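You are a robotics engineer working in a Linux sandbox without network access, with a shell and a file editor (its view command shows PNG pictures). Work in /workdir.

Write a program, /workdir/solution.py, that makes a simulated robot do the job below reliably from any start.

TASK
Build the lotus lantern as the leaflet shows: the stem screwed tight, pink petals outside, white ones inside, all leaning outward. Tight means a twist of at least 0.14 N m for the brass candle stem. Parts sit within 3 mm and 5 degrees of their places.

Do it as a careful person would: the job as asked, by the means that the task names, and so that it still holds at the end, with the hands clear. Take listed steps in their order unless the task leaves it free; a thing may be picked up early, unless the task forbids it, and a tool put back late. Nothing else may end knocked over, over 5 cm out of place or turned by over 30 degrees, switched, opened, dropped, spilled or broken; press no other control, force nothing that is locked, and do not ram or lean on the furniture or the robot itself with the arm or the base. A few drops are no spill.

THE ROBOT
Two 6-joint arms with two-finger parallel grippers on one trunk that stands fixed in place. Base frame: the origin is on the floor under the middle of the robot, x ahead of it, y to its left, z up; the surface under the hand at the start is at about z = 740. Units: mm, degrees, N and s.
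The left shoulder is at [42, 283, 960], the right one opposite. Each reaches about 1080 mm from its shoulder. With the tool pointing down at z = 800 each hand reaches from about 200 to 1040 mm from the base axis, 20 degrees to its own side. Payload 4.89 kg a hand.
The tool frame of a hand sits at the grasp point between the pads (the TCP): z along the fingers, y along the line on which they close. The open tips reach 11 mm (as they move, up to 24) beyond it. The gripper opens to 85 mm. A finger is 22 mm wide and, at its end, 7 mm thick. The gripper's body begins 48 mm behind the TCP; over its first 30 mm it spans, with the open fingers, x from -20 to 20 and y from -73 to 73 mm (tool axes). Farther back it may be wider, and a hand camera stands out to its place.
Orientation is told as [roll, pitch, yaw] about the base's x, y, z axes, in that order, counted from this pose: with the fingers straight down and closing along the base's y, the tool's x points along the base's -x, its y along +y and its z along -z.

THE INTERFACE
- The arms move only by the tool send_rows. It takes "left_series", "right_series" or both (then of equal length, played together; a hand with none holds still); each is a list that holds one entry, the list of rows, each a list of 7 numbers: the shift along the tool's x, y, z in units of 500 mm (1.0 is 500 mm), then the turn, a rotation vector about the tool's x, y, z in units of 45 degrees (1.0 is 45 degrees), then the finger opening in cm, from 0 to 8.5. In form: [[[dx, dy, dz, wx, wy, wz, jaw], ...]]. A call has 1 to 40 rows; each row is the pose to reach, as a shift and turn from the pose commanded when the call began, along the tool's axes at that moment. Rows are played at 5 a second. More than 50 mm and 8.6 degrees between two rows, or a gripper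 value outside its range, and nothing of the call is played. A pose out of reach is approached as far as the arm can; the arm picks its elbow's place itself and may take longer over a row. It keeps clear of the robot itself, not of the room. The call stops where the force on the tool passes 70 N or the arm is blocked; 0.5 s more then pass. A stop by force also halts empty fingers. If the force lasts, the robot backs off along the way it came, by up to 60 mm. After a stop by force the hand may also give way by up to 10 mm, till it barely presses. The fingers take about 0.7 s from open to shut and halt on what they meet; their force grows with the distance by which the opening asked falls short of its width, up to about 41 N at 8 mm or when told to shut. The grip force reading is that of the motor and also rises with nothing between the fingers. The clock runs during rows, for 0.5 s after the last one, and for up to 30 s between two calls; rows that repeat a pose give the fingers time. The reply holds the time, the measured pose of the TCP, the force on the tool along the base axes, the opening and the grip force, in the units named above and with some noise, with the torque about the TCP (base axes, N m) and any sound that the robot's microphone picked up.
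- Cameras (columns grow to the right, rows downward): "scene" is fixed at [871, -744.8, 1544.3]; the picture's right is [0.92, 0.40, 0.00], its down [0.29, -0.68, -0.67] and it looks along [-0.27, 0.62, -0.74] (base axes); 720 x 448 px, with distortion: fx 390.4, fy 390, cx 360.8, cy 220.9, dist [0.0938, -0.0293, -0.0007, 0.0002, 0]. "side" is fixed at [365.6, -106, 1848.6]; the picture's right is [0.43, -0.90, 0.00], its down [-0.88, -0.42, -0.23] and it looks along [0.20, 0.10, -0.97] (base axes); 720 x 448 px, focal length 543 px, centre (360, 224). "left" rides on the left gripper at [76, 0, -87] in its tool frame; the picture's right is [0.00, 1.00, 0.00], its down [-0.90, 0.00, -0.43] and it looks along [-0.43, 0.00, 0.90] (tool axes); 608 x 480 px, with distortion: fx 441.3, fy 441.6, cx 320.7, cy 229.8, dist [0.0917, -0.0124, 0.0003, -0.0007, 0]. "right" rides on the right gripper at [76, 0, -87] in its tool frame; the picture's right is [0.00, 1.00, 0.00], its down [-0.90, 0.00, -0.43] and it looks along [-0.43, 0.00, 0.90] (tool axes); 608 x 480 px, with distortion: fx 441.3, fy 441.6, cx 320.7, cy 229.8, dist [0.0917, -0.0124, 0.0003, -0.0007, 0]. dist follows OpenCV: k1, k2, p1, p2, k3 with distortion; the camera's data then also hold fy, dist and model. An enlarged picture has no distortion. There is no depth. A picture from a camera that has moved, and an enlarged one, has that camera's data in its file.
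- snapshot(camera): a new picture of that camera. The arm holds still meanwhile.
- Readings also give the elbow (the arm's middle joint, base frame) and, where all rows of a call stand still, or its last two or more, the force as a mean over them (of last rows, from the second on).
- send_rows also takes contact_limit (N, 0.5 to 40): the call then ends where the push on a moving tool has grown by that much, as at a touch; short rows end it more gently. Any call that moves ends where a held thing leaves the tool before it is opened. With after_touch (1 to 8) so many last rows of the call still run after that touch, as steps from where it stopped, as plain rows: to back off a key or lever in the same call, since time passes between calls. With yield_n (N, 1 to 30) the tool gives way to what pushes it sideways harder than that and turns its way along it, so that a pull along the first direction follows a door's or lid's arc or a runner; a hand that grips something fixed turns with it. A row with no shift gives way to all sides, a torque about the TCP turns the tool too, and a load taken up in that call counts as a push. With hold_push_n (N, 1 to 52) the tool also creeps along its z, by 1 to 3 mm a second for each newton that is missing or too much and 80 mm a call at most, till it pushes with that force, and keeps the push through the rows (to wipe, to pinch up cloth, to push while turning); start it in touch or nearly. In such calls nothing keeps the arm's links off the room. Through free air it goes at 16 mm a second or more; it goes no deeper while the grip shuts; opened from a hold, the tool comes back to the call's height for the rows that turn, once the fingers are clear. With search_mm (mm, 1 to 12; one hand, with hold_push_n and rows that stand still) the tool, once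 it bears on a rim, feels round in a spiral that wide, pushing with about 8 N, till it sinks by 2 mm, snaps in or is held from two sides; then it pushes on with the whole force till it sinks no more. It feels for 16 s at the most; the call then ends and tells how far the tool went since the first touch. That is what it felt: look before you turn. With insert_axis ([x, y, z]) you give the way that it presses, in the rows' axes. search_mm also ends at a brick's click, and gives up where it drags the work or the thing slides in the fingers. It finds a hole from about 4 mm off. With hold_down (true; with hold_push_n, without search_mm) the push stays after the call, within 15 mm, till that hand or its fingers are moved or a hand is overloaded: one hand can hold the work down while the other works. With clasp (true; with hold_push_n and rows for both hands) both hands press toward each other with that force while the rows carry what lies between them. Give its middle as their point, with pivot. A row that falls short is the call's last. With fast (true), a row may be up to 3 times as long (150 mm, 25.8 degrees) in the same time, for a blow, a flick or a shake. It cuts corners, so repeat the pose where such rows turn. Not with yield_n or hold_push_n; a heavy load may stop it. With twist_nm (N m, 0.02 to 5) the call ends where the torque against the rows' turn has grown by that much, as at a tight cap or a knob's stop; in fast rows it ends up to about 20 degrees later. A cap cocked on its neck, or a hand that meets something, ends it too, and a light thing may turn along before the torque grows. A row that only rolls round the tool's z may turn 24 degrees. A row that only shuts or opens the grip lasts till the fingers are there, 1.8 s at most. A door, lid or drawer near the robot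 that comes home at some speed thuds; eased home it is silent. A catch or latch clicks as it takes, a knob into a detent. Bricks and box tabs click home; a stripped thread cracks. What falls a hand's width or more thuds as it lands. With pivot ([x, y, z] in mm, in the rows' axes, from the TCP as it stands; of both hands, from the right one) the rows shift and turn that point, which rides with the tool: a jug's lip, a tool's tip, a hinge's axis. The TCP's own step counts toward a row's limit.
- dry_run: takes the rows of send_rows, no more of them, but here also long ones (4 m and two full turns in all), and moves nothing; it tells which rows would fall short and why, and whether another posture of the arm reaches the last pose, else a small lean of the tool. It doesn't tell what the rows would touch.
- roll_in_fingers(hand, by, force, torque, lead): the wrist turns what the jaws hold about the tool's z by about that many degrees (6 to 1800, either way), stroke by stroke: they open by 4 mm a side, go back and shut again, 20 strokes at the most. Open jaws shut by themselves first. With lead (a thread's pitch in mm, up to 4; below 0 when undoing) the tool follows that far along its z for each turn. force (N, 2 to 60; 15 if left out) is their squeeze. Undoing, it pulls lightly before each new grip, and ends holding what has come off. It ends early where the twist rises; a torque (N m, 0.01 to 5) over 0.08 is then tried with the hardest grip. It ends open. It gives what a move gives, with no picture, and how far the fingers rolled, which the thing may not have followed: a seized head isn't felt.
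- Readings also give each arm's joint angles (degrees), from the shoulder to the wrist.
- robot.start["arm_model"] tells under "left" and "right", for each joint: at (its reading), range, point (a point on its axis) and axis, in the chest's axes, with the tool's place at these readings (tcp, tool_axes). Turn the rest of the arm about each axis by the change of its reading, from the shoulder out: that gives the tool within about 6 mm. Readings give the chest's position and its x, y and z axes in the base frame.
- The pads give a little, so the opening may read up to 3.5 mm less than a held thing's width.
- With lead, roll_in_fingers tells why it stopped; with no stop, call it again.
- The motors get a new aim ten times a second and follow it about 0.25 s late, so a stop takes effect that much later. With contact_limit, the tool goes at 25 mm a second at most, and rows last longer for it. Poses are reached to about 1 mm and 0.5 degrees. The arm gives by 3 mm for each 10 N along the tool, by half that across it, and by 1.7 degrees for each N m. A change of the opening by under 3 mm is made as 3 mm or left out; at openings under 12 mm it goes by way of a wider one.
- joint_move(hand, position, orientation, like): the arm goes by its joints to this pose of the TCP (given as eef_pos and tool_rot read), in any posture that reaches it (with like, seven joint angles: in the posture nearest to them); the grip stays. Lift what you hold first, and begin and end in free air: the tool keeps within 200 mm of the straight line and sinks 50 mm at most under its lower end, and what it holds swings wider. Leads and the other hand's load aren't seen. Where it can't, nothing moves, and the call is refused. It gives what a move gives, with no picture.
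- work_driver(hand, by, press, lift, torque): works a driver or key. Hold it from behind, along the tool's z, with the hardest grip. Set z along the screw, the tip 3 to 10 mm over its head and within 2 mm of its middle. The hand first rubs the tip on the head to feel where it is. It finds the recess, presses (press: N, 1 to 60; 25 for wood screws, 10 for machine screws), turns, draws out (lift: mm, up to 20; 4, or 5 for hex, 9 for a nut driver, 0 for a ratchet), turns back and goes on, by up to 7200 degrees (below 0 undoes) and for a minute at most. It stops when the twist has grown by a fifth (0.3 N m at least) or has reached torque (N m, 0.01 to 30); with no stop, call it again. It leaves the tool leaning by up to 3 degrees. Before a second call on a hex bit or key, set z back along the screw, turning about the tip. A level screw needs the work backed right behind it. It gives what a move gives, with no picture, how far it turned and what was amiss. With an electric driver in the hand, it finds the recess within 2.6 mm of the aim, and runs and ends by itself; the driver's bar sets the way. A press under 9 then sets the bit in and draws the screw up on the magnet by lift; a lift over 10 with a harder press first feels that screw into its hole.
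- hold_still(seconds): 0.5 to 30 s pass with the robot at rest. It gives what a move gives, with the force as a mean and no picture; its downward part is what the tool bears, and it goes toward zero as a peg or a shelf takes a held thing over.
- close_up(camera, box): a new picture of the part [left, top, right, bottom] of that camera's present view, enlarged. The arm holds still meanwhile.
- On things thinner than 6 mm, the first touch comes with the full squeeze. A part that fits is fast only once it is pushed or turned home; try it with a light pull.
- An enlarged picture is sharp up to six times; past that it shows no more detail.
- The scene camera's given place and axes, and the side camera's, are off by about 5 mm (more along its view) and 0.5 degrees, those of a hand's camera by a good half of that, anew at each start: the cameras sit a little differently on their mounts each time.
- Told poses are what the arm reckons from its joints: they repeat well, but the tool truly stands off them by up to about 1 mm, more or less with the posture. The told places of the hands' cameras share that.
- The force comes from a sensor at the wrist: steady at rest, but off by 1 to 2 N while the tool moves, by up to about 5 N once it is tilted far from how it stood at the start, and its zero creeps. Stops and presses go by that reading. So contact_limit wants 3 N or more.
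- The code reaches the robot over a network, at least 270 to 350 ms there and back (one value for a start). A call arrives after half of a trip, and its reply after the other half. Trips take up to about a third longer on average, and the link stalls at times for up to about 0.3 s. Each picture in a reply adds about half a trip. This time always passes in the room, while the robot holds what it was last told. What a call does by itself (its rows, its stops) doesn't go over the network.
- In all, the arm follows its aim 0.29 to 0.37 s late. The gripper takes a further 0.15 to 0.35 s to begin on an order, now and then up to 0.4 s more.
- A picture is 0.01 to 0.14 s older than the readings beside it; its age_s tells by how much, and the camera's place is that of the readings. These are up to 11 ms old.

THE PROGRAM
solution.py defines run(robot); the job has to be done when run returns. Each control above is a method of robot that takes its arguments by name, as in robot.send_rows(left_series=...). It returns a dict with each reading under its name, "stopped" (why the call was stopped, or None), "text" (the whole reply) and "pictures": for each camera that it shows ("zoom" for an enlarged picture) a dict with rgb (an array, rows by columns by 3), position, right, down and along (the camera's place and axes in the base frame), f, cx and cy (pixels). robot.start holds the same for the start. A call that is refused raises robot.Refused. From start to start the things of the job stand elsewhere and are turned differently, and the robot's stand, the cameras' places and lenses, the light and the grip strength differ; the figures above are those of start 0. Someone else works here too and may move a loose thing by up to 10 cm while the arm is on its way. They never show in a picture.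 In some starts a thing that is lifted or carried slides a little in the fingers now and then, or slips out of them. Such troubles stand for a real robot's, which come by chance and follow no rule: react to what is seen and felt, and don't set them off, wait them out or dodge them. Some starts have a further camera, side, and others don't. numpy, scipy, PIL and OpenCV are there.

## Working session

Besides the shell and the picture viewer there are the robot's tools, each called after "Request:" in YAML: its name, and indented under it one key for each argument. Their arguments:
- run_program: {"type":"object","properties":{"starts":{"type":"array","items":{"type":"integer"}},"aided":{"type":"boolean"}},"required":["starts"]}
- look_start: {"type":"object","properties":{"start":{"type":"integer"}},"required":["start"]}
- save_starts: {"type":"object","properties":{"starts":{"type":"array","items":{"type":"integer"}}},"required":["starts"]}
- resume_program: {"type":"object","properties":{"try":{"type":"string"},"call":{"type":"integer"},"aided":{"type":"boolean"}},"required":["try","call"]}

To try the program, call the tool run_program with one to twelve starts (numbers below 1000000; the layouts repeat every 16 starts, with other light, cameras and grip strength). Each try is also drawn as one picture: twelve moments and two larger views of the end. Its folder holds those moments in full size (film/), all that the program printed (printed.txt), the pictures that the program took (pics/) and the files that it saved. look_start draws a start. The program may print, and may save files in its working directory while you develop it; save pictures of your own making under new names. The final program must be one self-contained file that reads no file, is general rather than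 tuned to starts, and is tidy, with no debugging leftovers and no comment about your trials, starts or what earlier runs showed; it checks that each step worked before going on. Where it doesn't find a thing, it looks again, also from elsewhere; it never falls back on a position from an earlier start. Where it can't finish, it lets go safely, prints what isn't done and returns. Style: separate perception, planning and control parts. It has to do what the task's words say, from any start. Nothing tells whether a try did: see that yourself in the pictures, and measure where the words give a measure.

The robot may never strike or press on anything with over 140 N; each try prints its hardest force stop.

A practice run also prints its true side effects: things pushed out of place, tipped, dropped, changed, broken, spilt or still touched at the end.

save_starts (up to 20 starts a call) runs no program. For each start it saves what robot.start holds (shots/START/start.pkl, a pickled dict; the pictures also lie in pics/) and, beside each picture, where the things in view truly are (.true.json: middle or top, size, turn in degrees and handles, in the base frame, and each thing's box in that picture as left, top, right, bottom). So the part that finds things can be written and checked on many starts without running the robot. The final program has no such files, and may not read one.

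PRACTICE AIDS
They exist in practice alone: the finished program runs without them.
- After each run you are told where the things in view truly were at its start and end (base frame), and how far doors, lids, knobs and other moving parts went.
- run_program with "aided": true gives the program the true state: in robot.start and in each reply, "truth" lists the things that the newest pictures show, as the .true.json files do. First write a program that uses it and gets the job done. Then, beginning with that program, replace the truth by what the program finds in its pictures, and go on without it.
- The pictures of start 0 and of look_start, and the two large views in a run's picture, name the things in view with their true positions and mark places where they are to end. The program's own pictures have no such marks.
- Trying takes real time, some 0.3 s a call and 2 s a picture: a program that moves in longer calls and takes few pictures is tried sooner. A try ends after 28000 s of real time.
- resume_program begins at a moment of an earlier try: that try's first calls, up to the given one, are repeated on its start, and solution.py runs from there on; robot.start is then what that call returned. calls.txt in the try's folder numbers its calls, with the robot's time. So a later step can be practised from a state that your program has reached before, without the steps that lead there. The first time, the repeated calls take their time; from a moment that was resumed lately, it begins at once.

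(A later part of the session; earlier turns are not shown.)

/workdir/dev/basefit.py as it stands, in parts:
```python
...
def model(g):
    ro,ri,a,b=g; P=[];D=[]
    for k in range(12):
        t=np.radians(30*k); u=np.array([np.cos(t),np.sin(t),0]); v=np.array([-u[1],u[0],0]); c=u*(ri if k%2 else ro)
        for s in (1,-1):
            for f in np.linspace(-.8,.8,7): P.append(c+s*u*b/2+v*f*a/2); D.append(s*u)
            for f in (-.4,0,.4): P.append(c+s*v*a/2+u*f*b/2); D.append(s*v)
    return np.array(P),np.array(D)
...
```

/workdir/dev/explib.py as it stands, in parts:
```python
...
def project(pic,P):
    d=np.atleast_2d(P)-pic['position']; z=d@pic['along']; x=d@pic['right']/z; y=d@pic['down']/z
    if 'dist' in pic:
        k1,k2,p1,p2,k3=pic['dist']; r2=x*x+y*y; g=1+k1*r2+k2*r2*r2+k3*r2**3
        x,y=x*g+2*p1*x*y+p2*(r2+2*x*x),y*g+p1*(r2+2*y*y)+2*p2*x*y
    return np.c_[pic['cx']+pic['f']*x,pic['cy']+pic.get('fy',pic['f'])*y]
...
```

Request:
run_program:
  starts: [16,19,20,21,24,25,26,27,28,29,30,31]
  aided: true

```text
start 16: the program ran to its end; ended at 10 s after 9 calls; force stops 0; side effects: none; picture: runs/008_start16/film.png
truly, at the start (base frame, mm): lantern base middle [703.0, -14.0, 756.0], turned 96.0 degrees; amber glass liner middle [779.0, 142.0, 748.0], turned 57.0 degrees; tall tealight middle [456.0, -327.0, 750.0], turned -15.0 degrees; pink petal middle [661.0, 338.0, 752.0], turned 120.0 degrees; pink petal middle [821.0, 291.0, 742.0], turned -153.0 degrees; pink petal middle [445.0, 22.0, 742.0], turned -72.0 degrees; pink petal middle [466.0, 183.0, 742.0], turned -22.0 degrees; pink petal middle [449.0, 302.0, 742.0], turned 119.0 degrees; pink petal middle [547.0, 342.0, 752.0], turned 118.0 degrees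; white petal middle [537.0, 11.0, 746.0], turned -92.0 degrees; white petal middle [467.0, -433.0, 746.0], turned 84.0 degrees; white petal middle [577.0, -534.0, 746.0], turned 105.0 degrees; white petal middle [767.0, -272.0, 746.0], turned 170.0 degrees; white petal middle [514.0, -105.0, 746.0], turned 7.0 degrees; white petal middle [653.0, -176.0, 746.0], turned 152.0 degrees; brass candle stem middle [451.0, -251.0, 758.0], turned -130.0 degrees
truly, at the end (base frame, mm): lantern base middle [703.0, -14.0, 756.0], turned 96.0 degrees; amber glass liner middle [779.0, 142.0, 748.0], turned 57.0 degrees; tall tealight middle [456.0, -327.0, 750.0], turned -15.0 degrees; pink petal middle [661.0, 338.0, 752.0], turned 120.0 degrees; pink petal middle [821.0, 291.0, 742.0], turned -153.0 degrees; pink petal middle [445.0, 22.0, 742.0], turned -72.0 degrees; pink petal middle [466.0, 183.0, 742.0], turned -22.0 degrees; pink petal middle [449.0, 302.0, 742.0], turned 119.0 degrees; pink petal middle [547.0, 342.0, 752.0], turned 118.0 degrees; white petal middle [537.0, 11.0, 746.0], turned -92.0 degrees; white petal middle [467.0, -433.0, 746.0], turned 84.0 degrees; white petal middle [577.0, -534.0, 746.0], turned 105.0 degrees; white petal middle [767.0, -272.0, 746.0], turned 170.0 degrees; white petal middle [514.0, -105.0, 746.0], turned 7.0 degrees; white petal middle [653.0, -176.0, 746.0], turned 152.0 degrees; brass candle stem middle [451.0, -251.0, 758.0], turned -130.0 degrees

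start 19: the program ran to its end; ended at 10 s after 9 calls; force stops 0; side effects: none; picture: runs/008_start19/film.png
truly, at the start (base frame, mm): lantern base middle [647.0, -65.0, 756.0], turned -90.0 degrees; amber glass liner middle [484.0, -10.0, 748.0], turned 127.0 degrees; tall tealight middle [555.0, 64.0, 750.0], turned -69.0 degrees; pink petal middle [571.0, 306.0, 781.0], turned -90.0 degrees; pink petal middle [463.0, 338.0, 742.0], turned 123.0 degrees; pink petal middle [536.0, 230.0, 752.0], turned -62.0 degrees; pink petal middle [774.0, 349.0, 742.0], turned -7.0 degrees; pink petal middle [781.0, 249.0, 742.0], turned 180.0 degrees; pink petal middle [699.0, 125.0, 752.0], turned 28.0 degrees; white petal middle [472.0, -100.0, 746.0], turned 97.0 degrees; white petal middle [440.0, -181.0, 746.0], turned -92.0 degrees; white petal middle [544.0, -539.0, 746.0], turned -94.0 degrees; white petal middle [498.0, -272.0, 746.0], turned -107.0 degrees; white petal middle [762.0, -362.0, 792.0], turned -86.0 degrees; white petal middle [643.0, -232.0, 751.0], turned -27.0 degrees; brass candle stem middle [510.0, -393.0, 758.0], turned 23.0 degrees
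truly, at the end (base frame, mm): lantern base middle [647.0, -65.0, 756.0], turned -90.0 degrees; amber glass liner middle [484.0, -10.0, 748.0], turned 127.0 degrees; tall tealight middle [555.0, 64.0, 750.0], turned -69.0 degrees; pink petal middle [571.0, 306.0, 781.0], turned -90.0 degrees; pink petal middle [463.0, 338.0, 742.0], turned 123.0 degrees; pink petal middle [536.0, 230.0, 752.0], turned -62.0 degrees; pink petal middle [774.0, 349.0, 742.0], turned -7.0 degrees; pink petal middle [781.0, 249.0, 742.0], turned 180.0 degrees; pink petal middle [699.0, 125.0, 752.0], turned 28.0 degrees; white petal middle [472.0, -100.0, 746.0], turned 97.0 degrees; white petal middle [440.0, -181.0, 746.0], turned -92.0 degrees; white petal middle [544.0, -539.0, 746.0], turned -94.0 degrees; white petal middle [498.0, -272.0, 746.0], turned -107.0 degrees; white petal middle [762.0, -362.0, 792.0], turned -86.0 degrees; white petal middle [643.0, -232.0, 751.0], turned -27.0 degrees; brass candle stem middle [510.0, -393.0, 758.0], turned 23.0 degrees

start 20: the program ran to its end; ended at 10 s after 9 calls; force stops 0; side effects: none; picture: runs/008_start20/film.png
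truly, at the start (base frame, mm): lantern base middle [547.0, -115.0, 756.0], turned -90.0 degrees; amber glass liner middle [328.0, 65.0, 748.0], turned 98.0 degrees; tall tealight middle [536.0, -250.0, 750.0], turned 5.0 degrees; pink petal middle [356.0, 178.0, 742.0], turned -106.0 degrees; pink petal middle [640.0, 72.0, 742.0], turned -3.0 degrees; pink petal middle [471.0, 84.0, 781.0], turned -90.0 degrees; pink petal middle [523.0, 262.0, 753.0], turned 138.0 degrees; pink petal middle [359.0, 294.0, 742.0], turned -10.0 degrees; pink petal middle [370.0, -108.0, 742.0], turned -81.0 degrees; white petal middle [397.0, -535.0, 746.0], turned 54.0 degrees; white petal middle [351.0, -412.0, 746.0], turned 8.0 degrees; white petal middle [311.0, -196.0, 745.0], turned -118.0 degrees; white petal middle [443.0, -241.0, 746.0], turned -94.0 degrees; white petal middle [686.0, -467.0, 746.0], turned -4.0 degrees; white petal middle [365.0, -309.0, 746.0], turned -85.0 degrees; brass candle stem middle [410.0, -11.0, 758.0], turned 100.0 degrees
truly, at the end (base frame, mm): lantern base middle [547.0, -115.0, 756.0], turned -90.0 degrees; amber glass liner middle [328.0, 65.0, 748.0], turned 98.0 degrees; tall tealight middle [536.0, -250.0, 750.0], turned 5.0 degrees; pink petal middle [356.0, 178.0, 742.0], turned -106.0 degrees; pink petal middle [640.0, 72.0, 742.0], turned -3.0 degrees; pink petal middle [471.0, 84.0, 781.0], turned -90.0 degrees; pink petal middle [523.0, 262.0, 753.0], turned 138.0 degrees; pink petal middle [359.0, 294.0, 742.0], turned -10.0 degrees; pink petal middle [370.0, -108.0, 742.0], turned -81.0 degrees; white petal middle [397.0, -535.0, 746.0], turned 54.0 degrees; white petal middle [351.0, -412.0, 746.0], turned 8.0 degrees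; white petal middle [311.0, -196.0, 745.0], turned -118.0 degrees; white petal middle [443.0, -241.0, 746.0], turned -94.0 degrees; white petal middle [686.0, -467.0, 746.0], turned -4.0 degrees; white petal middle [365.0, -309.0, 746.0], turned -85.0 degrees; brass candle stem middle [410.0, -11.0, 758.0], turned 100.0 degrees

start 21: the program ran to its end; ended at 9 s after 9 calls; force stops 0; side effects: none; picture: runs/008_start21/film.png
truly, at the start (base frame, mm): lantern base middle [596.0, -89.0, 756.0], turned -90.0 degrees; amber glass liner middle [425.0, 10.0, 748.0], turned -35.0 degrees; tall tealight middle [321.0, -198.0, 750.0], turned -9.0 degrees; pink petal middle [656.0, 91.0, 742.0], turned 3.0 degrees; pink petal middle [417.0, 289.0, 744.0], turned -54.0 degrees; pink petal middle [709.0, 299.0, 742.0], turned -49.0 degrees; pink petal middle [531.0, 278.0, 752.0], turned 138.0 degrees; pink petal middle [332.0, -23.0, 742.0], turned 15.0 degrees; pink petal middle [371.0, 128.0, 742.0], turned -175.0 degrees; white petal middle [572.0, -238.0, 746.0], turned -151.0 degrees; white petal middle [357.0, -301.0, 746.0], turned -109.0 degrees; white petal middle [450.0, -464.0, 792.0], turned -90.0 degrees; white petal middle [692.0, -382.0, 746.0], turned 120.0 degrees; white petal middle [365.0, -477.0, 746.0], turned 35.0 degrees; white petal middle [353.0, -384.0, 746.0], turned -4.0 degrees; brass candle stem middle [443.0, -152.0, 758.0], turned 41.0 degrees
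truly, at the end (base frame, mm): lantern base middle [596.0, -89.0, 756.0], turned -90.0 degrees; amber glass liner middle [425.0, 10.0, 748.0], turned -35.0 degrees; tall tealight middle [321.0, -198.0, 750.0], turned -9.0 degrees; pink petal middle [656.0, 91.0, 742.0], turned 3.0 degrees; pink petal middle [417.0, 289.0, 744.0], turned -54.0 degrees; pink petal middle [709.0, 299.0, 742.0], turned -49.0 degrees; pink petal middle [531.0, 278.0, 752.0], turned 138.0 degrees; pink petal middle [332.0, -23.0, 742.0], turned 15.0 degrees; pink petal middle [371.0, 128.0, 742.0], turned -175.0 degrees; white petal middle [572.0, -238.0, 746.0], turned -151.0 degrees; white petal middle [357.0, -301.0, 746.0], turned -109.0 degrees; white petal middle [450.0, -464.0, 792.0], turned -90.0 degrees; white petal middle [692.0, -382.0, 746.0], turned 120.0 degrees; white petal middle [365.0, -477.0, 746.0], turned 35.0 degrees; white petal middle [353.0, -384.0, 746.0], turned -4.0 degrees; brass candle stem middle [443.0, -152.0, 758.0], turned 41.0 degrees

start 24: the program ran to its end; ended at 10 s after 9 calls; force stops 0; side effects: none; picture: runs/008_start24/film.png
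truly, at the start (base frame, mm): lantern base middle [717.0, 26.0, 756.0], turned 7.0 degrees; amber glass liner middle [563.0, 93.0, 748.0], turned -153.0 degrees; tall tealight middle [524.0, -9.0, 750.0], turned 98.0 degrees; pink petal middle [581.0, 294.0, 752.0], turned -68.0 degrees; pink petal middle [483.0, 275.0, 742.0], turned -169.0 degrees; pink petal middle [865.0, 257.0, 742.0], turned -178.0 degrees; pink petal middle [905.0, 358.0, 742.0], turned -88.0 degrees; pink petal middle [726.0, 270.0, 781.0], turned -90.0 degrees; pink petal middle [530.0, 180.0, 742.0], turned 0.0 degrees; white petal middle [462.0, -182.0, 746.0], turned -128.0 degrees; white petal middle [515.0, -216.0, 750.0], turned -55.0 degrees; white petal middle [636.0, -113.0, 746.0], turned -152.0 degrees; white petal middle [610.0, -483.0, 746.0], turned 119.0 degrees; white petal middle [486.0, -369.0, 746.0], turned 7.0 degrees; white petal middle [808.0, -112.0, 746.0], turned 97.0 degrees; brass candle stem middle [531.0, -87.0, 758.0], turned -100.0 degrees
truly, at the end (base frame, mm): lantern base middle [717.0, 26.0, 756.0], turned 7.0 degrees; amber glass liner middle [563.0, 93.0, 748.0], turned -153.0 degrees; tall tealight middle [524.0, -9.0, 750.0], turned 98.0 degrees; pink petal middle [581.0, 294.0, 752.0], turned -68.0 degrees; pink petal middle [483.0, 275.0, 742.0], turned -169.0 degrees; pink petal middle [865.0, 257.0, 742.0], turned -178.0 degrees; pink petal middle [905.0, 358.0, 742.0], turned -88.0 degrees; pink petal middle [726.0, 270.0, 781.0], turned -90.0 degrees; pink petal middle [530.0, 180.0, 742.0], turned 0.0 degrees; white petal middle [462.0, -182.0, 746.0], turned -128.0 degrees; white petal middle [515.0, -216.0, 750.0], turned -55.0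 degrees; white petal middle [636.0, -113.0, 746.0], turned -152.0 degrees; white petal middle [610.0, -483.0, 746.0], turned 119.0 degrees; white petal middle [486.0, -369.0, 746.0], turned 7.0 degrees; white petal middle [808.0, -112.0, 746.0], turned 97.0 degrees; brass candle stem middle [531.0, -87.0, 758.0], turned -100.0 degrees

start 25: the program ran to its end; ended at 9 s after 9 calls; force stops 0; side effects: none; picture: runs/008_start25/film.png
truly, at the start (base frame, mm): lantern base middle [638.0, -85.0, 756.0], turned 178.0 degrees; amber glass liner middle [496.0, -106.0, 748.0], turned 131.0 degrees; tall tealight middle [501.0, 112.0, 750.0], turned 45.0 degrees; pink petal middle [513.0, 289.0, 742.0], turned 122.0 degrees; pink petal middle [615.0, 156.0, 781.0], turned -93.0 degrees; pink petal middle [611.0, 70.0, 781.0], turned -93.0 degrees; pink petal middle [819.0, 46.0, 742.0], turned -129.0 degrees; pink petal middle [647.0, 238.0, 753.0], turned 156.0 degrees; pink petal middle [491.0, 23.0, 742.0], turned -156.0 degrees; white petal middle [533.0, -474.0, 752.0], turned 101.0 degrees; white petal middle [896.0, -336.0, 746.0], turned -83.0 degrees; white petal middle [509.0, -398.0, 746.0], turned -154.0 degrees; white petal middle [511.0, -282.0, 746.0], turned -162.0 degrees; white petal middle [578.0, -568.0, 746.0], turned 81.0 degrees; white petal middle [736.0, -226.0, 746.0], turned 78.0 degrees; brass candle stem middle [602.0, -234.0, 758.0], turned -151.0 degrees
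truly, at the end (base frame, mm): lantern base middle [638.0, -85.0, 756.0], turned 178.0 degrees; amber glass liner middle [496.0, -106.0, 748.0], turned 131.0 degrees; tall tealight middle [501.0, 112.0, 750.0], turned 45.0 degrees; pink petal middle [513.0, 289.0, 742.0], turned 122.0 degrees; pink petal middle [615.0, 156.0, 781.0], turned -93.0 degrees; pink petal middle [611.0, 70.0, 781.0], turned -93.0 degrees; pink petal middle [819.0, 46.0, 742.0], turned -129.0 degrees; pink petal middle [647.0, 238.0, 753.0], turned 156.0 degrees; pink petal middle [491.0, 23.0, 742.0], turned -156.0 degrees; white petal middle [533.0, -474.0, 752.0], turned 101.0 degrees; white petal middle [896.0, -336.0, 746.0], turned -83.0 degrees; white petal middle [509.0, -398.0, 746.0], turned -154.0 degrees; white petal middle [511.0, -282.0, 746.0], turned -162.0 degrees; white petal middle [578.0, -568.0, 746.0], turned 81.0 degrees; white petal middle [736.0, -226.0, 746.0], turned 78.0 degrees; brass candle stem middle [602.0, -234.0, 758.0], turned -151.0 degrees

start 26: the program ran to its end; ended at 9 s after 9 calls; force stops 0; side effects: none; picture: runs/008_start26/film.png
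truly, at the start (base frame, mm): lantern base middle [701.0, -135.0, 756.0], turned 91.0 degrees; amber glass liner middle [469.0, 131.0, 748.0], turned 60.0 degrees; tall tealight middle [558.0, -22.0, 750.0], turned 72.0 degrees; pink petal middle [592.0, 306.0, 752.0], turned -161.0 degrees; pink petal middle [469.0, 328.0, 742.0], turned -92.0 degrees; pink petal middle [579.0, 127.0, 752.0], turned -21.0 degrees; pink petal middle [701.0, 333.0, 753.0], turned -174.0 degrees; pink petal middle [771.0, 231.0, 752.0], turned 180.0 degrees; pink petal middle [723.0, 64.0, 742.0], turned 58.0 degrees; white petal middle [468.0, -310.0, 746.0], turned 1.0 degrees; white petal middle [772.0, -516.0, 746.0], turned -53.0 degrees; white petal middle [486.0, -388.0, 752.0], turned 100.0 degrees; white petal middle [775.0, -320.0, 746.0], turned -60.0 degrees; white petal middle [597.0, -555.0, 746.0], turned 16.0 degrees; white petal middle [552.0, -149.0, 746.0], turned 133.0 degrees; brass candle stem middle [433.0, -108.0, 758.0], turned -142.0 degrees
truly, at the end (base frame, mm): lantern base middle [701.0, -135.0, 756.0], turned 91.0 degrees; amber glass liner middle [469.0, 131.0, 748.0], turned 60.0 degrees; tall tealight middle [558.0, -22.0, 750.0], turned 72.0 degrees; pink petal middle [592.0, 306.0, 752.0], turned -161.0 degrees; pink petal middle [469.0, 328.0, 742.0], turned -92.0 degrees; pink petal middle [579.0, 127.0, 752.0], turned -21.0 degrees; pink petal middle [701.0, 333.0, 753.0], turned -174.0 degrees; pink petal middle [771.0, 231.0, 752.0], turned 180.0 degrees; pink petal middle [723.0, 64.0, 742.0], turned 58.0 degrees; white petal middle [468.0, -310.0, 746.0], turned 1.0 degrees; white petal middle [772.0, -516.0, 746.0], turned -53.0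 degrees; white petal middle [486.0, -388.0, 752.0], turned 100.0 degrees; white petal middle [775.0, -320.0, 746.0], turned -60.0 degrees; white petal middle [597.0, -555.0, 746.0], turned 16.0 degrees; white petal middle [552.0, -149.0, 746.0], turned 133.0 degrees; brass candle stem middle [433.0, -108.0, 758.0], turned -142.0 degrees

start 27: the program ran to its end; ended at 9 s after 9 calls; force stops 0; side effects: none; picture: runs/008_start27/film.png
truly, at the start (base frame, mm): lantern base middle [641.0, 31.0, 756.0], turned -21.0 degrees; amber glass liner middle [479.0, 183.0, 748.0], turned -139.0 degrees; tall tealight middle [438.0, 15.0, 750.0], turned 46.0 degrees; pink petal middle [599.0, 388.0, 752.0], turned 163.0 degrees; pink petal middle [391.0, 235.0, 742.0], turned -151.0 degrees; pink petal middle [597.0, 195.0, 781.0], turned -96.0 degrees; pink petal middle [798.0, 343.0, 742.0], turned -119.0 degrees; pink petal middle [447.0, 341.0, 742.0], turned 20.0 degrees; pink petal middle [727.0, 218.0, 752.0], turned 28.0 degrees; white petal middle [498.0, -148.0, 746.0], turned 139.0 degrees; white petal middle [494.0, -437.0, 746.0], turned 96.0 degrees; white petal middle [393.0, -178.0, 746.0], turned 12.0 degrees; white petal middle [418.0, -313.0, 746.0], turned 96.0 degrees; white petal middle [602.0, -450.0, 746.0], turned 87.0 degrees; white petal middle [605.0, -364.0, 792.0], turned -90.0 degrees; brass candle stem middle [397.0, -67.0, 758.0], turned 67.0 degrees
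truly, at the end (base frame, mm): lantern base middle [641.0, 31.0, 756.0], turned -21.0 degrees; amber glass liner middle [479.0, 183.0, 748.0], turned -139.0 degrees; tall tealight middle [438.0, 15.0, 750.0], turned 46.0 degrees; pink petal middle [599.0, 388.0, 752.0], turned 163.0 degrees; pink petal middle [391.0, 235.0, 742.0], turned -151.0 degrees; pink petal middle [597.0, 195.0, 781.0], turned -96.0 degrees; pink petal middle [798.0, 343.0, 742.0], turned -119.0 degrees; pink petal middle [447.0, 341.0, 742.0], turned 20.0 degrees; pink petal middle [727.0, 218.0, 752.0], turned 28.0 degrees; white petal middle [498.0, -148.0, 746.0], turned 139.0 degrees; white petal middle [494.0, -437.0, 746.0], turned 96.0 degrees; white petal middle [393.0, -178.0, 746.0], turned 12.0 degrees; white petal middle [418.0, -313.0, 746.0], turned 96.0 degrees; white petal middle [602.0, -450.0, 746.0], turned 87.0 degrees; white petal middle [605.0, -364.0, 792.0], turned -90.0 degrees; brass candle stem middle [397.0, -67.0, 758.0], turned 67.0 degrees

start 28: the program ran to its end; ended at 9 s after 9 calls; force stops 0; side effects: none; picture: runs/008_start28/film.png
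truly, at the start (base frame, mm): lantern base middle [644.0, -9.0, 756.0], turned -6.0 degrees; amber glass liner middle [477.0, -26.0, 748.0], turned -78.0 degrees; tall tealight middle [508.0, 60.0, 750.0], turned 160.0 degrees; pink petal middle [436.0, 376.0, 742.0], turned 93.0 degrees; pink petal middle [400.0, 198.0, 742.0], turned -133.0 degrees; pink petal middle [738.0, 250.0, 742.0], turned -86.0 degrees; pink petal middle [632.0, 370.0, 742.0], turned -51.0 degrees; pink petal middle [629.0, 276.0, 752.0], turned 97.0 degrees; pink petal middle [644.0, 140.0, 752.0], turned 95.0 degrees; white petal middle [517.0, -463.0, 753.0], turned 168.0 degrees; white petal middle [428.0, -370.0, 746.0], turned -1.0 degrees; white petal middle [375.0, -377.0, 746.0], turned 0.0 degrees; white petal middle [777.0, -308.0, 746.0], turned 93.0 degrees; white petal middle [493.0, -120.0, 746.0], turned -161.0 degrees; white petal middle [590.0, -167.0, 746.0], turned 113.0 degrees; brass candle stem middle [413.0, -187.0, 758.0], turned 31.0 degrees
truly, at the end (base frame, mm): lantern base middle [644.0, -9.0, 756.0], turned -6.0 degrees; amber glass liner middle [477.0, -26.0, 748.0], turned -78.0 degrees; tall tealight middle [508.0, 60.0, 750.0], turned 160.0 degrees; pink petal middle [436.0, 376.0, 742.0], turned 93.0 degrees; pink petal middle [400.0, 198.0, 742.0], turned -133.0 degrees; pink petal middle [738.0, 250.0, 742.0], turned -86.0 degrees; pink petal middle [632.0, 370.0, 742.0], turned -51.0 degrees; pink petal middle [629.0, 276.0, 752.0], turned 97.0 degrees; pink petal middle [644.0, 140.0, 752.0], turned 95.0 degrees; white petal middle [517.0, -463.0, 753.0], turned 168.0 degrees; white petal middle [428.0, -370.0, 746.0], turned -1.0 degrees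; white petal middle [375.0, -377.0, 746.0], turned 0.0 degrees; white petal middle [777.0, -308.0, 746.0], turned 93.0 degrees; white petal middle [493.0, -120.0, 746.0], turned -161.0 degrees; white petal middle [590.0, -167.0, 746.0], turned 113.0 degrees; brass candle stem middle [413.0, -187.0, 758.0], turned 31.0 degrees

start 29: the program ran to its end; ended at 10 s after 9 calls; force stops 0; side effects: none; picture: runs/008_start29/film.png
truly, at the start (base frame, mm): lantern base middle [561.0, -10.0, 756.0], turned -163.0 degrees; amber glass liner middle [311.0, 128.0, 748.0], turned -40.0 degrees; tall tealight middle [302.0, -142.0, 750.0], turned 42.0 degrees; pink petal middle [678.0, 337.0, 742.0], turned 47.0 degrees; pink petal middle [421.0, 270.0, 781.0], turned -90.0 degrees; pink petal middle [289.0, 218.0, 742.0], turned -150.0 degrees; pink petal middle [313.0, 315.0, 742.0], turned 157.0 degrees; pink petal middle [569.0, 322.0, 752.0], turned 73.0 degrees; pink petal middle [554.0, 188.0, 752.0], turned 123.0 degrees; white petal middle [415.0, 85.0, 746.0], turned -165.0 degrees; white petal middle [335.0, -298.0, 752.0], turned 72.0 degrees; white petal middle [311.0, -208.0, 746.0], turned 120.0 degrees; white petal middle [324.0, -5.0, 746.0], turned 160.0 degrees; white petal middle [505.0, -290.0, 792.0], turned -90.0 degrees; white petal middle [469.0, -480.0, 746.0], turned -138.0 degrees; brass candle stem middle [396.0, -7.0, 758.0], turned 28.0 degrees
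truly, at the end (base frame, mm): lantern base middle [561.0, -10.0, 756.0], turned -163.0 degrees; amber glass liner middle [311.0, 128.0, 748.0], turned -40.0 degrees; tall tealight middle [302.0, -142.0, 750.0], turned 42.0 degrees; pink petal middle [678.0, 337.0, 742.0], turned 47.0 degrees; pink petal middle [421.0, 270.0, 781.0], turned -90.0 degrees; pink petal middle [289.0, 218.0, 742.0], turned -150.0 degrees; pink petal middle [313.0, 315.0, 742.0], turned 157.0 degrees; pink petal middle [569.0, 322.0, 752.0], turned 73.0 degrees; pink petal middle [554.0, 188.0, 752.0], turned 123.0 degrees; white petal middle [415.0, 85.0, 746.0], turned -165.0 degrees; white petal middle [335.0, -298.0, 752.0], turned 72.0 degrees; white petal middle [311.0, -208.0, 746.0], turned 120.0 degrees; white petal middle [324.0, -5.0, 746.0], turned 160.0 degrees; white petal middle [505.0, -290.0, 792.0], turned -90.0 degrees; white petal middle [469.0, -480.0, 746.0], turned -138.0 degrees; brass candle stem middle [396.0, -7.0, 758.0], turned 28.0 degrees

start 30: the program ran to its end; ended at 9 s after 9 calls; force stops 0; side effects: none; picture: runs/008_start30/film.png
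truly, at the start (base frame, mm): lantern base middle [597.0, -15.0, 756.0], turned -90.0 degrees; amber glass liner middle [459.0, 70.0, 748.0], turned -59.0 degrees; tall tealight middle [544.0, 117.0, 750.0], turned 41.0 degrees; pink petal middle [521.0, 356.0, 781.0], turned -90.0 degrees; pink petal middle [409.0, 402.0, 742.0], turned 47.0 degrees; pink petal middle [392.0, 197.0, 742.0], turned 59.0 degrees; pink petal middle [635.0, 416.0, 742.0], turned -111.0 degrees; pink petal middle [683.0, 248.0, 752.0], turned 128.0 degrees; pink petal middle [683.0, 140.0, 742.0], turned 105.0 degrees; white petal middle [386.0, -360.0, 746.0], turned 116.0 degrees; white petal middle [703.0, -141.0, 746.0], turned 171.0 degrees; white petal middle [433.0, -495.0, 746.0], turned -103.0 degrees; white petal middle [402.0, -251.0, 746.0], turned 143.0 degrees; white petal middle [409.0, -155.0, 746.0], turned -155.0 degrees; white petal middle [777.0, -293.0, 746.0], turned 150.0 degrees; brass candle stem middle [412.0, -81.0, 758.0], turned 99.0 degrees
truly, at the end (base frame, mm): lantern base middle [597.0, -15.0, 756.0], turned -90.0 degrees; amber glass liner middle [459.0, 70.0, 748.0], turned -59.0 degrees; tall tealight middle [544.0, 117.0, 750.0], turned 41.0 degrees; pink petal middle [521.0, 356.0, 781.0], turned -90.0 degrees; pink petal middle [409.0, 402.0, 742.0], turned 47.0 degrees; pink petal middle [392.0, 197.0, 742.0], turned 59.0 degrees; pink petal middle [635.0, 416.0, 742.0], turned -111.0 degrees; pink petal middle [683.0, 248.0, 752.0], turned 128.0 degrees; pink petal middle [683.0, 140.0, 742.0], turned 105.0 degrees; white petal middle [386.0, -360.0, 746.0], turned 116.0 degrees; white petal middle [703.0, -141.0, 746.0], turned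 171.0 degrees; white petal middle [433.0, -495.0, 746.0], turned -103.0 degrees; white petal middle [402.0, -251.0, 746.0], turned 143.0 degrees; white petal middle [409.0, -155.0, 746.0], turned -155.0 degrees; white petal middle [777.0, -293.0, 746.0], turned 150.0 degrees; brass candle stem middle [412.0, -81.0, 758.0], turned 99.0 degrees

start 31: the program ran to its end; ended at 9 s after 9 calls; force stops 0; side effects: none; picture: runs/008_start31/film.png
truly, at the start (base frame, mm): lantern base middle [747.0, -115.0, 756.0], turned -90.0 degrees; amber glass liner middle [557.0, 196.0, 748.0], turned -130.0 degrees; tall tealight middle [539.0, -19.0, 750.0], turned -179.0 degrees; pink petal middle [681.0, 261.0, 752.0], turned 166.0 degrees; pink petal middle [562.0, 302.0, 742.0], turned 11.0 degrees; pink petal middle [635.0, 34.0, 742.0], turned -110.0 degrees; pink petal middle [895.0, 25.0, 742.0], turned 112.0 degrees; pink petal middle [807.0, 240.0, 752.0], turned 97.0 degrees; pink petal middle [745.0, 26.0, 742.0], turned -93.0 degrees; white petal middle [868.0, -141.0, 746.0], turned -57.0 degrees; white petal middle [889.0, -324.0, 746.0], turned 28.0 degrees; white petal middle [636.0, -208.0, 746.0], turned -173.0 degrees; white petal middle [541.0, -282.0, 746.0], turned 50.0 degrees; white petal middle [590.0, -462.0, 752.0], turned 81.0 degrees; white petal middle [773.0, -580.0, 746.0], turned 8.0 degrees; brass candle stem middle [606.0, -112.0, 758.0], turned 101.0 degrees
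truly, at the end (base frame, mm): lantern base middle [747.0, -115.0, 756.0], turned -90.0 degrees; amber glass liner middle [557.0, 196.0, 748.0], turned -130.0 degrees; tall tealight middle [539.0, -19.0, 750.0], turned -179.0 degrees; pink petal middle [681.0, 261.0, 752.0], turned 166.0 degrees; pink petal middle [562.0, 302.0, 742.0], turned 11.0 degrees; pink petal middle [635.0, 34.0, 742.0], turned -110.0 degrees; pink petal middle [895.0, 25.0, 742.0], turned 112.0 degrees; pink petal middle [807.0, 240.0, 752.0], turned 97.0 degrees; pink petal middle [745.0, 26.0, 742.0], turned -93.0 degrees; white petal middle [868.0, -141.0, 746.0], turned -57.0 degrees; white petal middle [889.0, -324.0, 746.0], turned 28.0 degrees; white petal middle [636.0, -208.0, 746.0], turned -173.0 degrees; white petal middle [541.0, -282.0, 746.0], turned 50.0 degrees; white petal middle [590.0, -462.0, 752.0], turned 81.0 degrees; white petal middle [773.0, -580.0, 746.0], turned 8.0 degrees; brass candle stem middle [606.0, -112.0, 758.0], turned 101.0 degrees
```

```bash
cd /workdir/runs/; ls -la --time-style=full-iso 008*/survey.pkl | cut -c40-; cd ..; cat > dev/ortho.py <<'EOF'
import sys,glob,pickle,numpy as np,cv2
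sys.path.insert(0,'dev')
from explib import *
def ortho(views,z=745,s=2.0):
    xs=np.arange(1100,150,-s); ys=np.arange(620,-760,-s); X,Y=np.meshgrid(xs,ys,indexing='ij'); P=np.c_[X.ravel(),Y.ravel(),np.full(X.size,z)]
    out=np.zeros(X.shape+(3,),np.uint8); best=np.full(X.shape,1e9)
    for h,pic,_,_ in views:
        uv=project(pic,P).reshape(X.shape+(2,)).astype(np.float32); u,v=uv[...,0],uv[...,1]
        ok=(u>0)&(u<607)&(v>0)&(v<479)&((v<295)|((u>170)&(u<460)))
        d=np.hypot(X-pic['position'][0],Y-pic['position'][1]); m=ok&(d<best); best[m]=d[m]
        out[m]=cv2.remap(pic['rgb'],u,v,cv2.INTER_LINEAR)[m]
    return out[...,::-1]
ims={}
for f in glob.glob('runs/00[78]_start*/survey.pkl'):
    n=int(f.split('start')[1].split('/')[0]); im=ortho(pickle.load(open(f,'rb')),s=2.8).copy(); cv2.putText(im,str(n%16),(5,20),0,.7,(0,255,255),2); ims[n]=im
k=sorted(ims); cv2.imwrite('v/a.png',np.vstack([np.hstack([ims[i] for i in k[j:j+4]]) for j in range(0,16,4)]))
EOF
python3 dev/ortho.py
```

```text
2-24 16:28:15.653154726 +0000 008_start16/survey.pkl
2-24 16:29:07.457152399 +0000 008_start19/survey.pkl
2-24 16:29:55.429935249 +0000 008_start20/survey.pkl
2-24 16:28:09.219150727 +0000 008_start21/survey.pkl
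2-24 16:29:53.005150354 +0000 008_start24/survey.pkl
2-24 16:28:12.625154862 +0000 008_start25/survey.pkl
2-24 16:29:46.321150654 +0000 008_start26/survey.pkl
2-24 16:29:46.237150658 +0000 008_start27/survey.pkl
2-24 16:28:19.054898959 +0000 008_start28/survey.pkl
2-24 16:28:58.226326758 +0000 008_start29/survey.pkl
2-24 16:29:05.245152498 +0000 008_start30/survey.pkl
2-24 16:28:55.709152927 +0000 008_start31/survey.pkl
```

View /workdir/v/a.png

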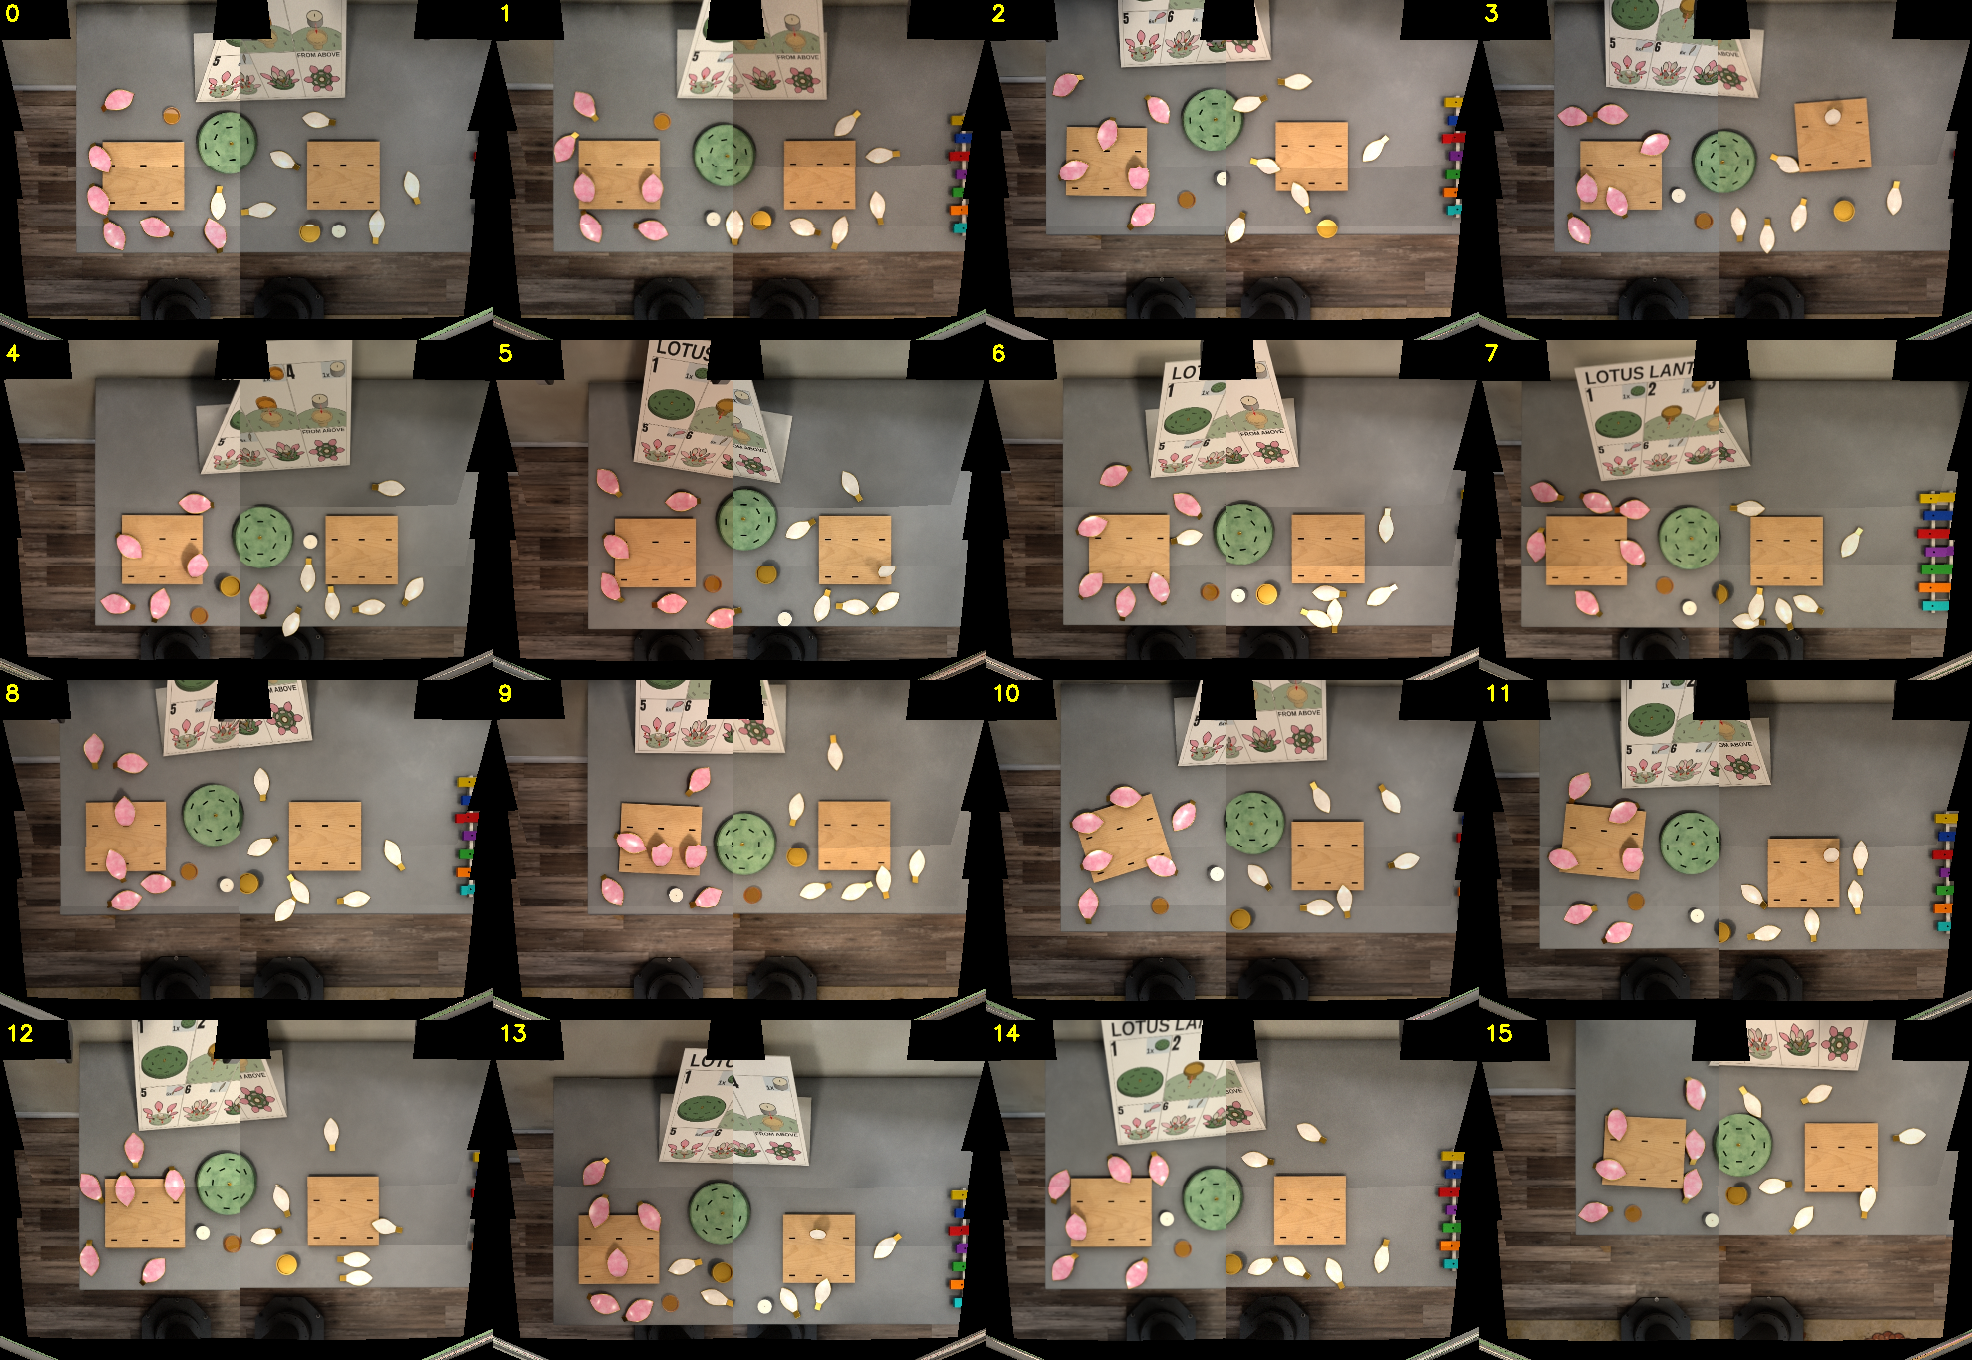

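```bash
mkdir -p /workdir/src; cd /workdir; cat > src/00_head.py <<'EOF'
"""Build the lotus lantern with two arms.

The order is the leaflet's: stem screwed onto the base, liner into the stem, tealight into
the liner, six pink petals into the outer slots, six white petals into the inner slots.

The file has five parts: geometry, models of the robot and the parts, perception, planning
and control.  Lengths are in mm and angles in degrees.  A pose is a 4 x 4 matrix, in the
robot's base frame unless its name says otherwise.
"""
import itertools
from dataclasses import dataclass, field

import cv2
import numpy as np
from scipy import ndimage
from scipy.spatial.transform import Rotation

cv2.setNumThreads(1)


# ======================================================================================
# Geometry
# ======================================================================================

UP = np.array([0.0, 0.0, 1.0])
TOOL_DOWN = np.diag([-1.0, 1.0, -1.0])


def unit(v):
    v = np.asarray(v, float)
    return v / np.maximum(np.linalg.norm(v, axis=-1, keepdims=True), 1e-12)


def wrap(angle, period=360.0):
    return (angle + period / 2) % period - period / 2


def heading(degrees):
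    return np.array([np.cos(np.radians(degrees)), np.sin(np.radians(degrees)), 0.0])


def azimuth(v):
    return float(np.degrees(np.arctan2(v[1], v[0])))


def angle_between(a, b):
    return float(np.degrees(np.arccos(np.clip(unit(a) @ unit(b), -1, 1))))


def turn(vector):
    """Rotation matrix of a rotation vector."""
    return cv2.Rodrigues(np.radians(np.asarray(vector, float)))[0]


def turn_vector(rotation):
    return Rotation.from_matrix(rotation).as_rotvec(degrees=True)


def turn_x(angle):
    return turn([angle, 0, 0])


def turn_y(angle):
    return turn([0, angle, 0])


def turn_z(angle):
    return turn([0, 0, angle])


def pose_of(position=(0, 0, 0), rotation=np.eye(3)):
    pose = np.eye(4)
    pose[:3, :3], pose[:3, 3] = rotation, position
    return pose


def inverse(pose):
    return pose_of(-pose[:3, :3].T @ pose[:3, 3], pose[:3, :3].T)


def transform(pose, points):
    return np.asarray(points, float) @ pose[:3, :3].T + pose[:3, 3]


def shifted(pose, offset):
    return pose_of(pose[:3, 3] + offset, pose[:3, :3])


def backed(pose, distance):
    """The pose drawn back along its own z axis."""
    return shifted(pose, -distance * pose[:3, 2])


def turned_about(pose, rotation, point):
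    return pose_of(point + rotation @ (pose[:3, 3] - point), rotation @ pose[:3, :3])


def gap_between(a, b):
    """Distance and angle between two poses."""
    cosine = (np.trace(a[:3, :3].T @ b[:3, :3]) - 1) / 2
    return (float(np.linalg.norm(a[:3, 3] - b[:3, 3])),
            float(np.degrees(np.arccos(np.clip(cosine, -1, 1)))))


def blend(a, b, share):
    step = turn_vector(a[:3, :3].T @ b[:3, :3])
    return pose_of(a[:3, 3] + share * (b[:3, 3] - a[:3, 3]), a[:3, :3] @ turn(share * step))


def circle(radius, z=0.0, count=48):
    angles = np.linspace(0, 2 * np.pi, count, endpoint=False)
    return np.c_[radius * np.cos(angles), radius * np.sin(angles), np.full(count, z)]


def grid(*axes):
    return np.stack(np.meshgrid(*axes, indexing="ij"), -1).reshape(-1, len(axes))


def span(low, high, step):
    return np.linspace(low, high, max(2, int(np.ceil(abs(high - low) / step)) + 1))


def box_corners(low, high):
    return grid(*zip(low, high))


def segment_distances(points, a, b):
    share = np.clip((points - a) @ (b - a) / max((b - a) @ (b - a), 1e-9), 0, 1)
    return np.linalg.norm(points - a - share[:, None] * (b - a), axis=1)

EOF
cat > src/10_robot.py <<'EOF'

# ======================================================================================
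# Models: the robot
# ======================================================================================

HANDS = ("left", "right")
SIDE = {"left": 1.0, "right": -1.0}
OTHER = {"left": "right", "right": "left"}
WIDE_OPEN = 85.0
CAMERA_MOUNT = pose_of([76.2, 0.0, -86.1], turn_y(-25.5) @ turn_z(90))


def finger_reach(opening):
    """How far the fingertips stand beyond the TCP; the linkage swings them out as it shuts."""
    return float(np.sqrt(57.5 ** 2 - (opening / 2 - 5.5) ** 2) - 33.0)


def finger_boxes(opening):
    """Pads, finger backs and knuckles as (low corner, high corner) in the tool frame."""
    tip, inner = finger_reach(opening), opening / 2
    one_side = [((-11, inner, tip - 38), (11, inner + 7, tip)),
                ((-7, inner + 7, tip - 38), (7, inner + 14, tip - 6)),
                ((-19, inner - 2, tip - 52), (19, inner + 30, tip - 37))]
    mirrored = [((lo[0], -hi[1], lo[2]), (hi[0], -lo[1], hi[2])) for lo, hi in one_side]
    return np.array(one_side + mirrored, float)


def gripper_boxes(opening):
    """The whole hand: fingers, linkage, body, camera and connector."""
    tip, outer = finger_reach(opening), min(opening / 2 + 42, 75)
    body = [((-20, -outer, tip - 68), (20, outer, tip - 50)),
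            ((-21, -75, -100), (21, 75, tip - 66)),
            ((-39, -42, -200), (39, 42, -98)),
            ((30, -16, -128), (104, 16, -80)),
            ((-59, -22, -122), (-28, 22, -80))]
    return np.concatenate([finger_boxes(opening), np.array(body, float)])


class Kinematics:
    """Closed-form inverse kinematics of one arm in its working posture (elbow up).

    The left arm is the mirror image of the right one, so both are solved as a right arm."""

    def __init__(self, hand, model, chest):
        self.mirror = np.array([1.0, -SIDE[hand], 1.0])
        points = (np.array(model["point"], float) + chest) * self.mirror
        tcp = (np.array(model["tcp"], float) + chest) * self.mirror
        lateral = heading(model["at"][0] + 90)
        self.shoulder = points[0]
        self.shoulder_offset = (points[1] - points[0]) @ lateral
        self.wrist_offset = (points[5] - points[0]) @ lateral
        self.upper, self.fore = (np.linalg.norm(d - (d @ lateral) * lateral)
                                 for d in (points[3] - points[1], points[4] - points[3]))
        self.wrist_length = np.linalg.norm(points[6] - points[5])
        self.tool_length = np.linalg.norm(tcp - points[6])
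        self.limits = np.delete(np.array(model["range"], float), 2, axis=0)

    def solve(self, tool):
        """The six joint angles and the links as (end, end, radius); None when out of reach."""
        x, z = tool[:3, 0] * self.mirror, tool[:3, 2] * self.mirror
        wrist = tool[:3, 3] * self.mirror - self.tool_length * z
        offset = wrist - self.shoulder
        radius = np.hypot(offset[0], offset[1])
        if radius < self.wrist_offset + 20:
            return None
        pan = azimuth(offset) - np.degrees(np.arcsin(self.wrist_offset / radius))
        ahead, lateral = heading(pan), heading(pan + 90)
        link = unit(z @ ahead * UP - z[2] * ahead)
        bend = wrist - self.wrist_length * link
        forward, up = (bend - self.shoulder) @ ahead, bend[2] - self.shoulder[2]
        cosine = ((forward ** 2 + up ** 2 - self.upper ** 2 - self.fore ** 2)
                  / (2 * self.upper * self.fore))
        if abs(cosine) >= 1:
            return None
        elbow = np.arccos(cosine)
        lift = np.arctan2(forward, up) - np.arctan2(self.fore * np.sin(elbow),
                                                    self.upper + self.fore * cosine)
        pitch = lift + elbow + np.pi / 2 - np.arctan2(link @ ahead, link[2])
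        sideways = (z @ lateral) * (link[2] * ahead - (link @ ahead) * UP) \
            + np.sqrt(max(0.0, 1 - (z @ lateral) ** 2)) * lateral
        roll = np.arctan2(x @ sideways, -x @ link)
        joints = np.r_[pan, np.degrees([lift, elbow, pitch, np.arccos(z @ lateral), roll])]
        elbow_at = self.shoulder + self.upper * (np.sin(lift) * ahead + np.cos(lift) * UP)
        inward = self.shoulder_offset * lateral
        forearm_end = bend - self.wrist_offset * lateral
        links = [(self.shoulder + inward, elbow_at + inward, 62.0),
                 (elbow_at, forearm_end, 50.0),
                 (forearm_end, bend, 52.0),
                 (bend - 15 * link, wrist, 48.0),
                 (wrist - 15 * z, wrist + 100 * z, 44.0)]
        return joints, [(a * self.mirror, b * self.mirror, r) for a, b, r in links]

    def joint_margin(self, joints):
        """Degrees left to the nearest joint limit, a stretched elbow or a flat wrist."""
        return min(np.min(joints - self.limits[:, 0]), np.min(self.limits[:, 1] - joints),
                   joints[2] - 14, joints[4] - 22, 158 - joints[4])

EOF
cat > dev/t_kin.py <<'EOF'
import pickle,re,sys
exec(open('src/00_head.py').read()+open('src/10_robot.py').read())
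np.set_printoptions(precision=1,suppress=True,linewidth=150)
s=pickle.load(open('shots/0/start.pkl','rb'))
K={h:Kinematics(h,s['arm_model'][h],np.array(s['chest position'])) for h in HANDS}
print({k:v for k,v in vars(K['left']).items() if k!='limits'})
print(CAMERA_MOUNT.round(4).tolist())
for line in open('runs/005_start0/printed.txt'):
    m=re.match(r'(b[lr]) (\d) .*(\[[^\[]*\])$',line.strip())
    if m and m[2] in '12358':
        pp,QQ=pickle.load(open(f'runs/005_start0/{m[1]}{m[2]}.pkl','rb'))[1]
        j,l=K['left' if m[1]=='bl' else 'right'].solve(pose_of(pp,QQ)); print(m[1],j-np.delete(eval(m[3]),2))
ims=[]
for i,w in enumerate([85,85,44,15]):
    pic,(p,R)=pickle.load(open(f'runs/005_start0/g{i}.pkl','rb')); im=np.clip(pic['rgb'][:,:,::-1]*1.8,0,255).astype(np.uint8)
    Rc=np.c_[pic['right'],pic['down'],pic['along']]; pc=pic['position']+Rc@[1.93,.33,2.07]
    for lo,hi in gripper_boxes(w):
        c=(transform(pose_of(p,R),box_corners(lo,hi))-pc)@Rc; uv=c[:,:2]/c[:,2:]*pic['f']+[pic['cx'],pic['cy']]
        cv2.polylines(im,[cv2.convexHull(uv.astype(np.int32))],True,(0,255,0),1)
    ims.append(im[100:480,130:510])
cv2.imwrite('v/a.png',np.hstack(ims))
EOF
python3 dev/t_kin.py
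```

```text
{'mirror': array([ 1., -1.,  1.]), 'shoulder': array([  60. , -420.1,  959.8]), 'shoulder_offset': np.float64(137.99220973889123), 'wrist_offset': np.float64(133.99545541966478), 'upper': np.float64(425.0074220312131), 'fore': np.float64(391.9465903913532), 'wrist_length': np.float64(141.4038542614732), 'tool_length': np.float64(142.0)}
[[0.0, -0.9026, -0.4305, 76.2], [1.0, 0.0, 0.0, 0.0], [0.0, -0.4305, 0.9026, -86.1], [0.0, 0.0, 0.0, 1.0]]
bl [ 0.1 -0.7 16.9 16.1 -0.   0.1]
bl [ 0.  -2.3 19.4 17.2  0.   0. ]
bl [ 2.   2.2 12.2 15.   0.   2.1]
bl [-1.4  8.9  4.6 13.7 -0.5 -2.3]
bl [ 1.7  6.6  7.7 14.6  0.3  4. ]
br [-0.   1.1 14.6 15.6 -0.   0.1]
br [-0.  -0.5 16.5 16.   0.   0.1]
br [-1.3 -4.  21.4 17.7  0.3  0.9]
br [-1.4  9.3  4.5 14.  -0.3 -2.2]
br [-1.8 -0.8 16.9 16.6  0.2 -0.4]
```

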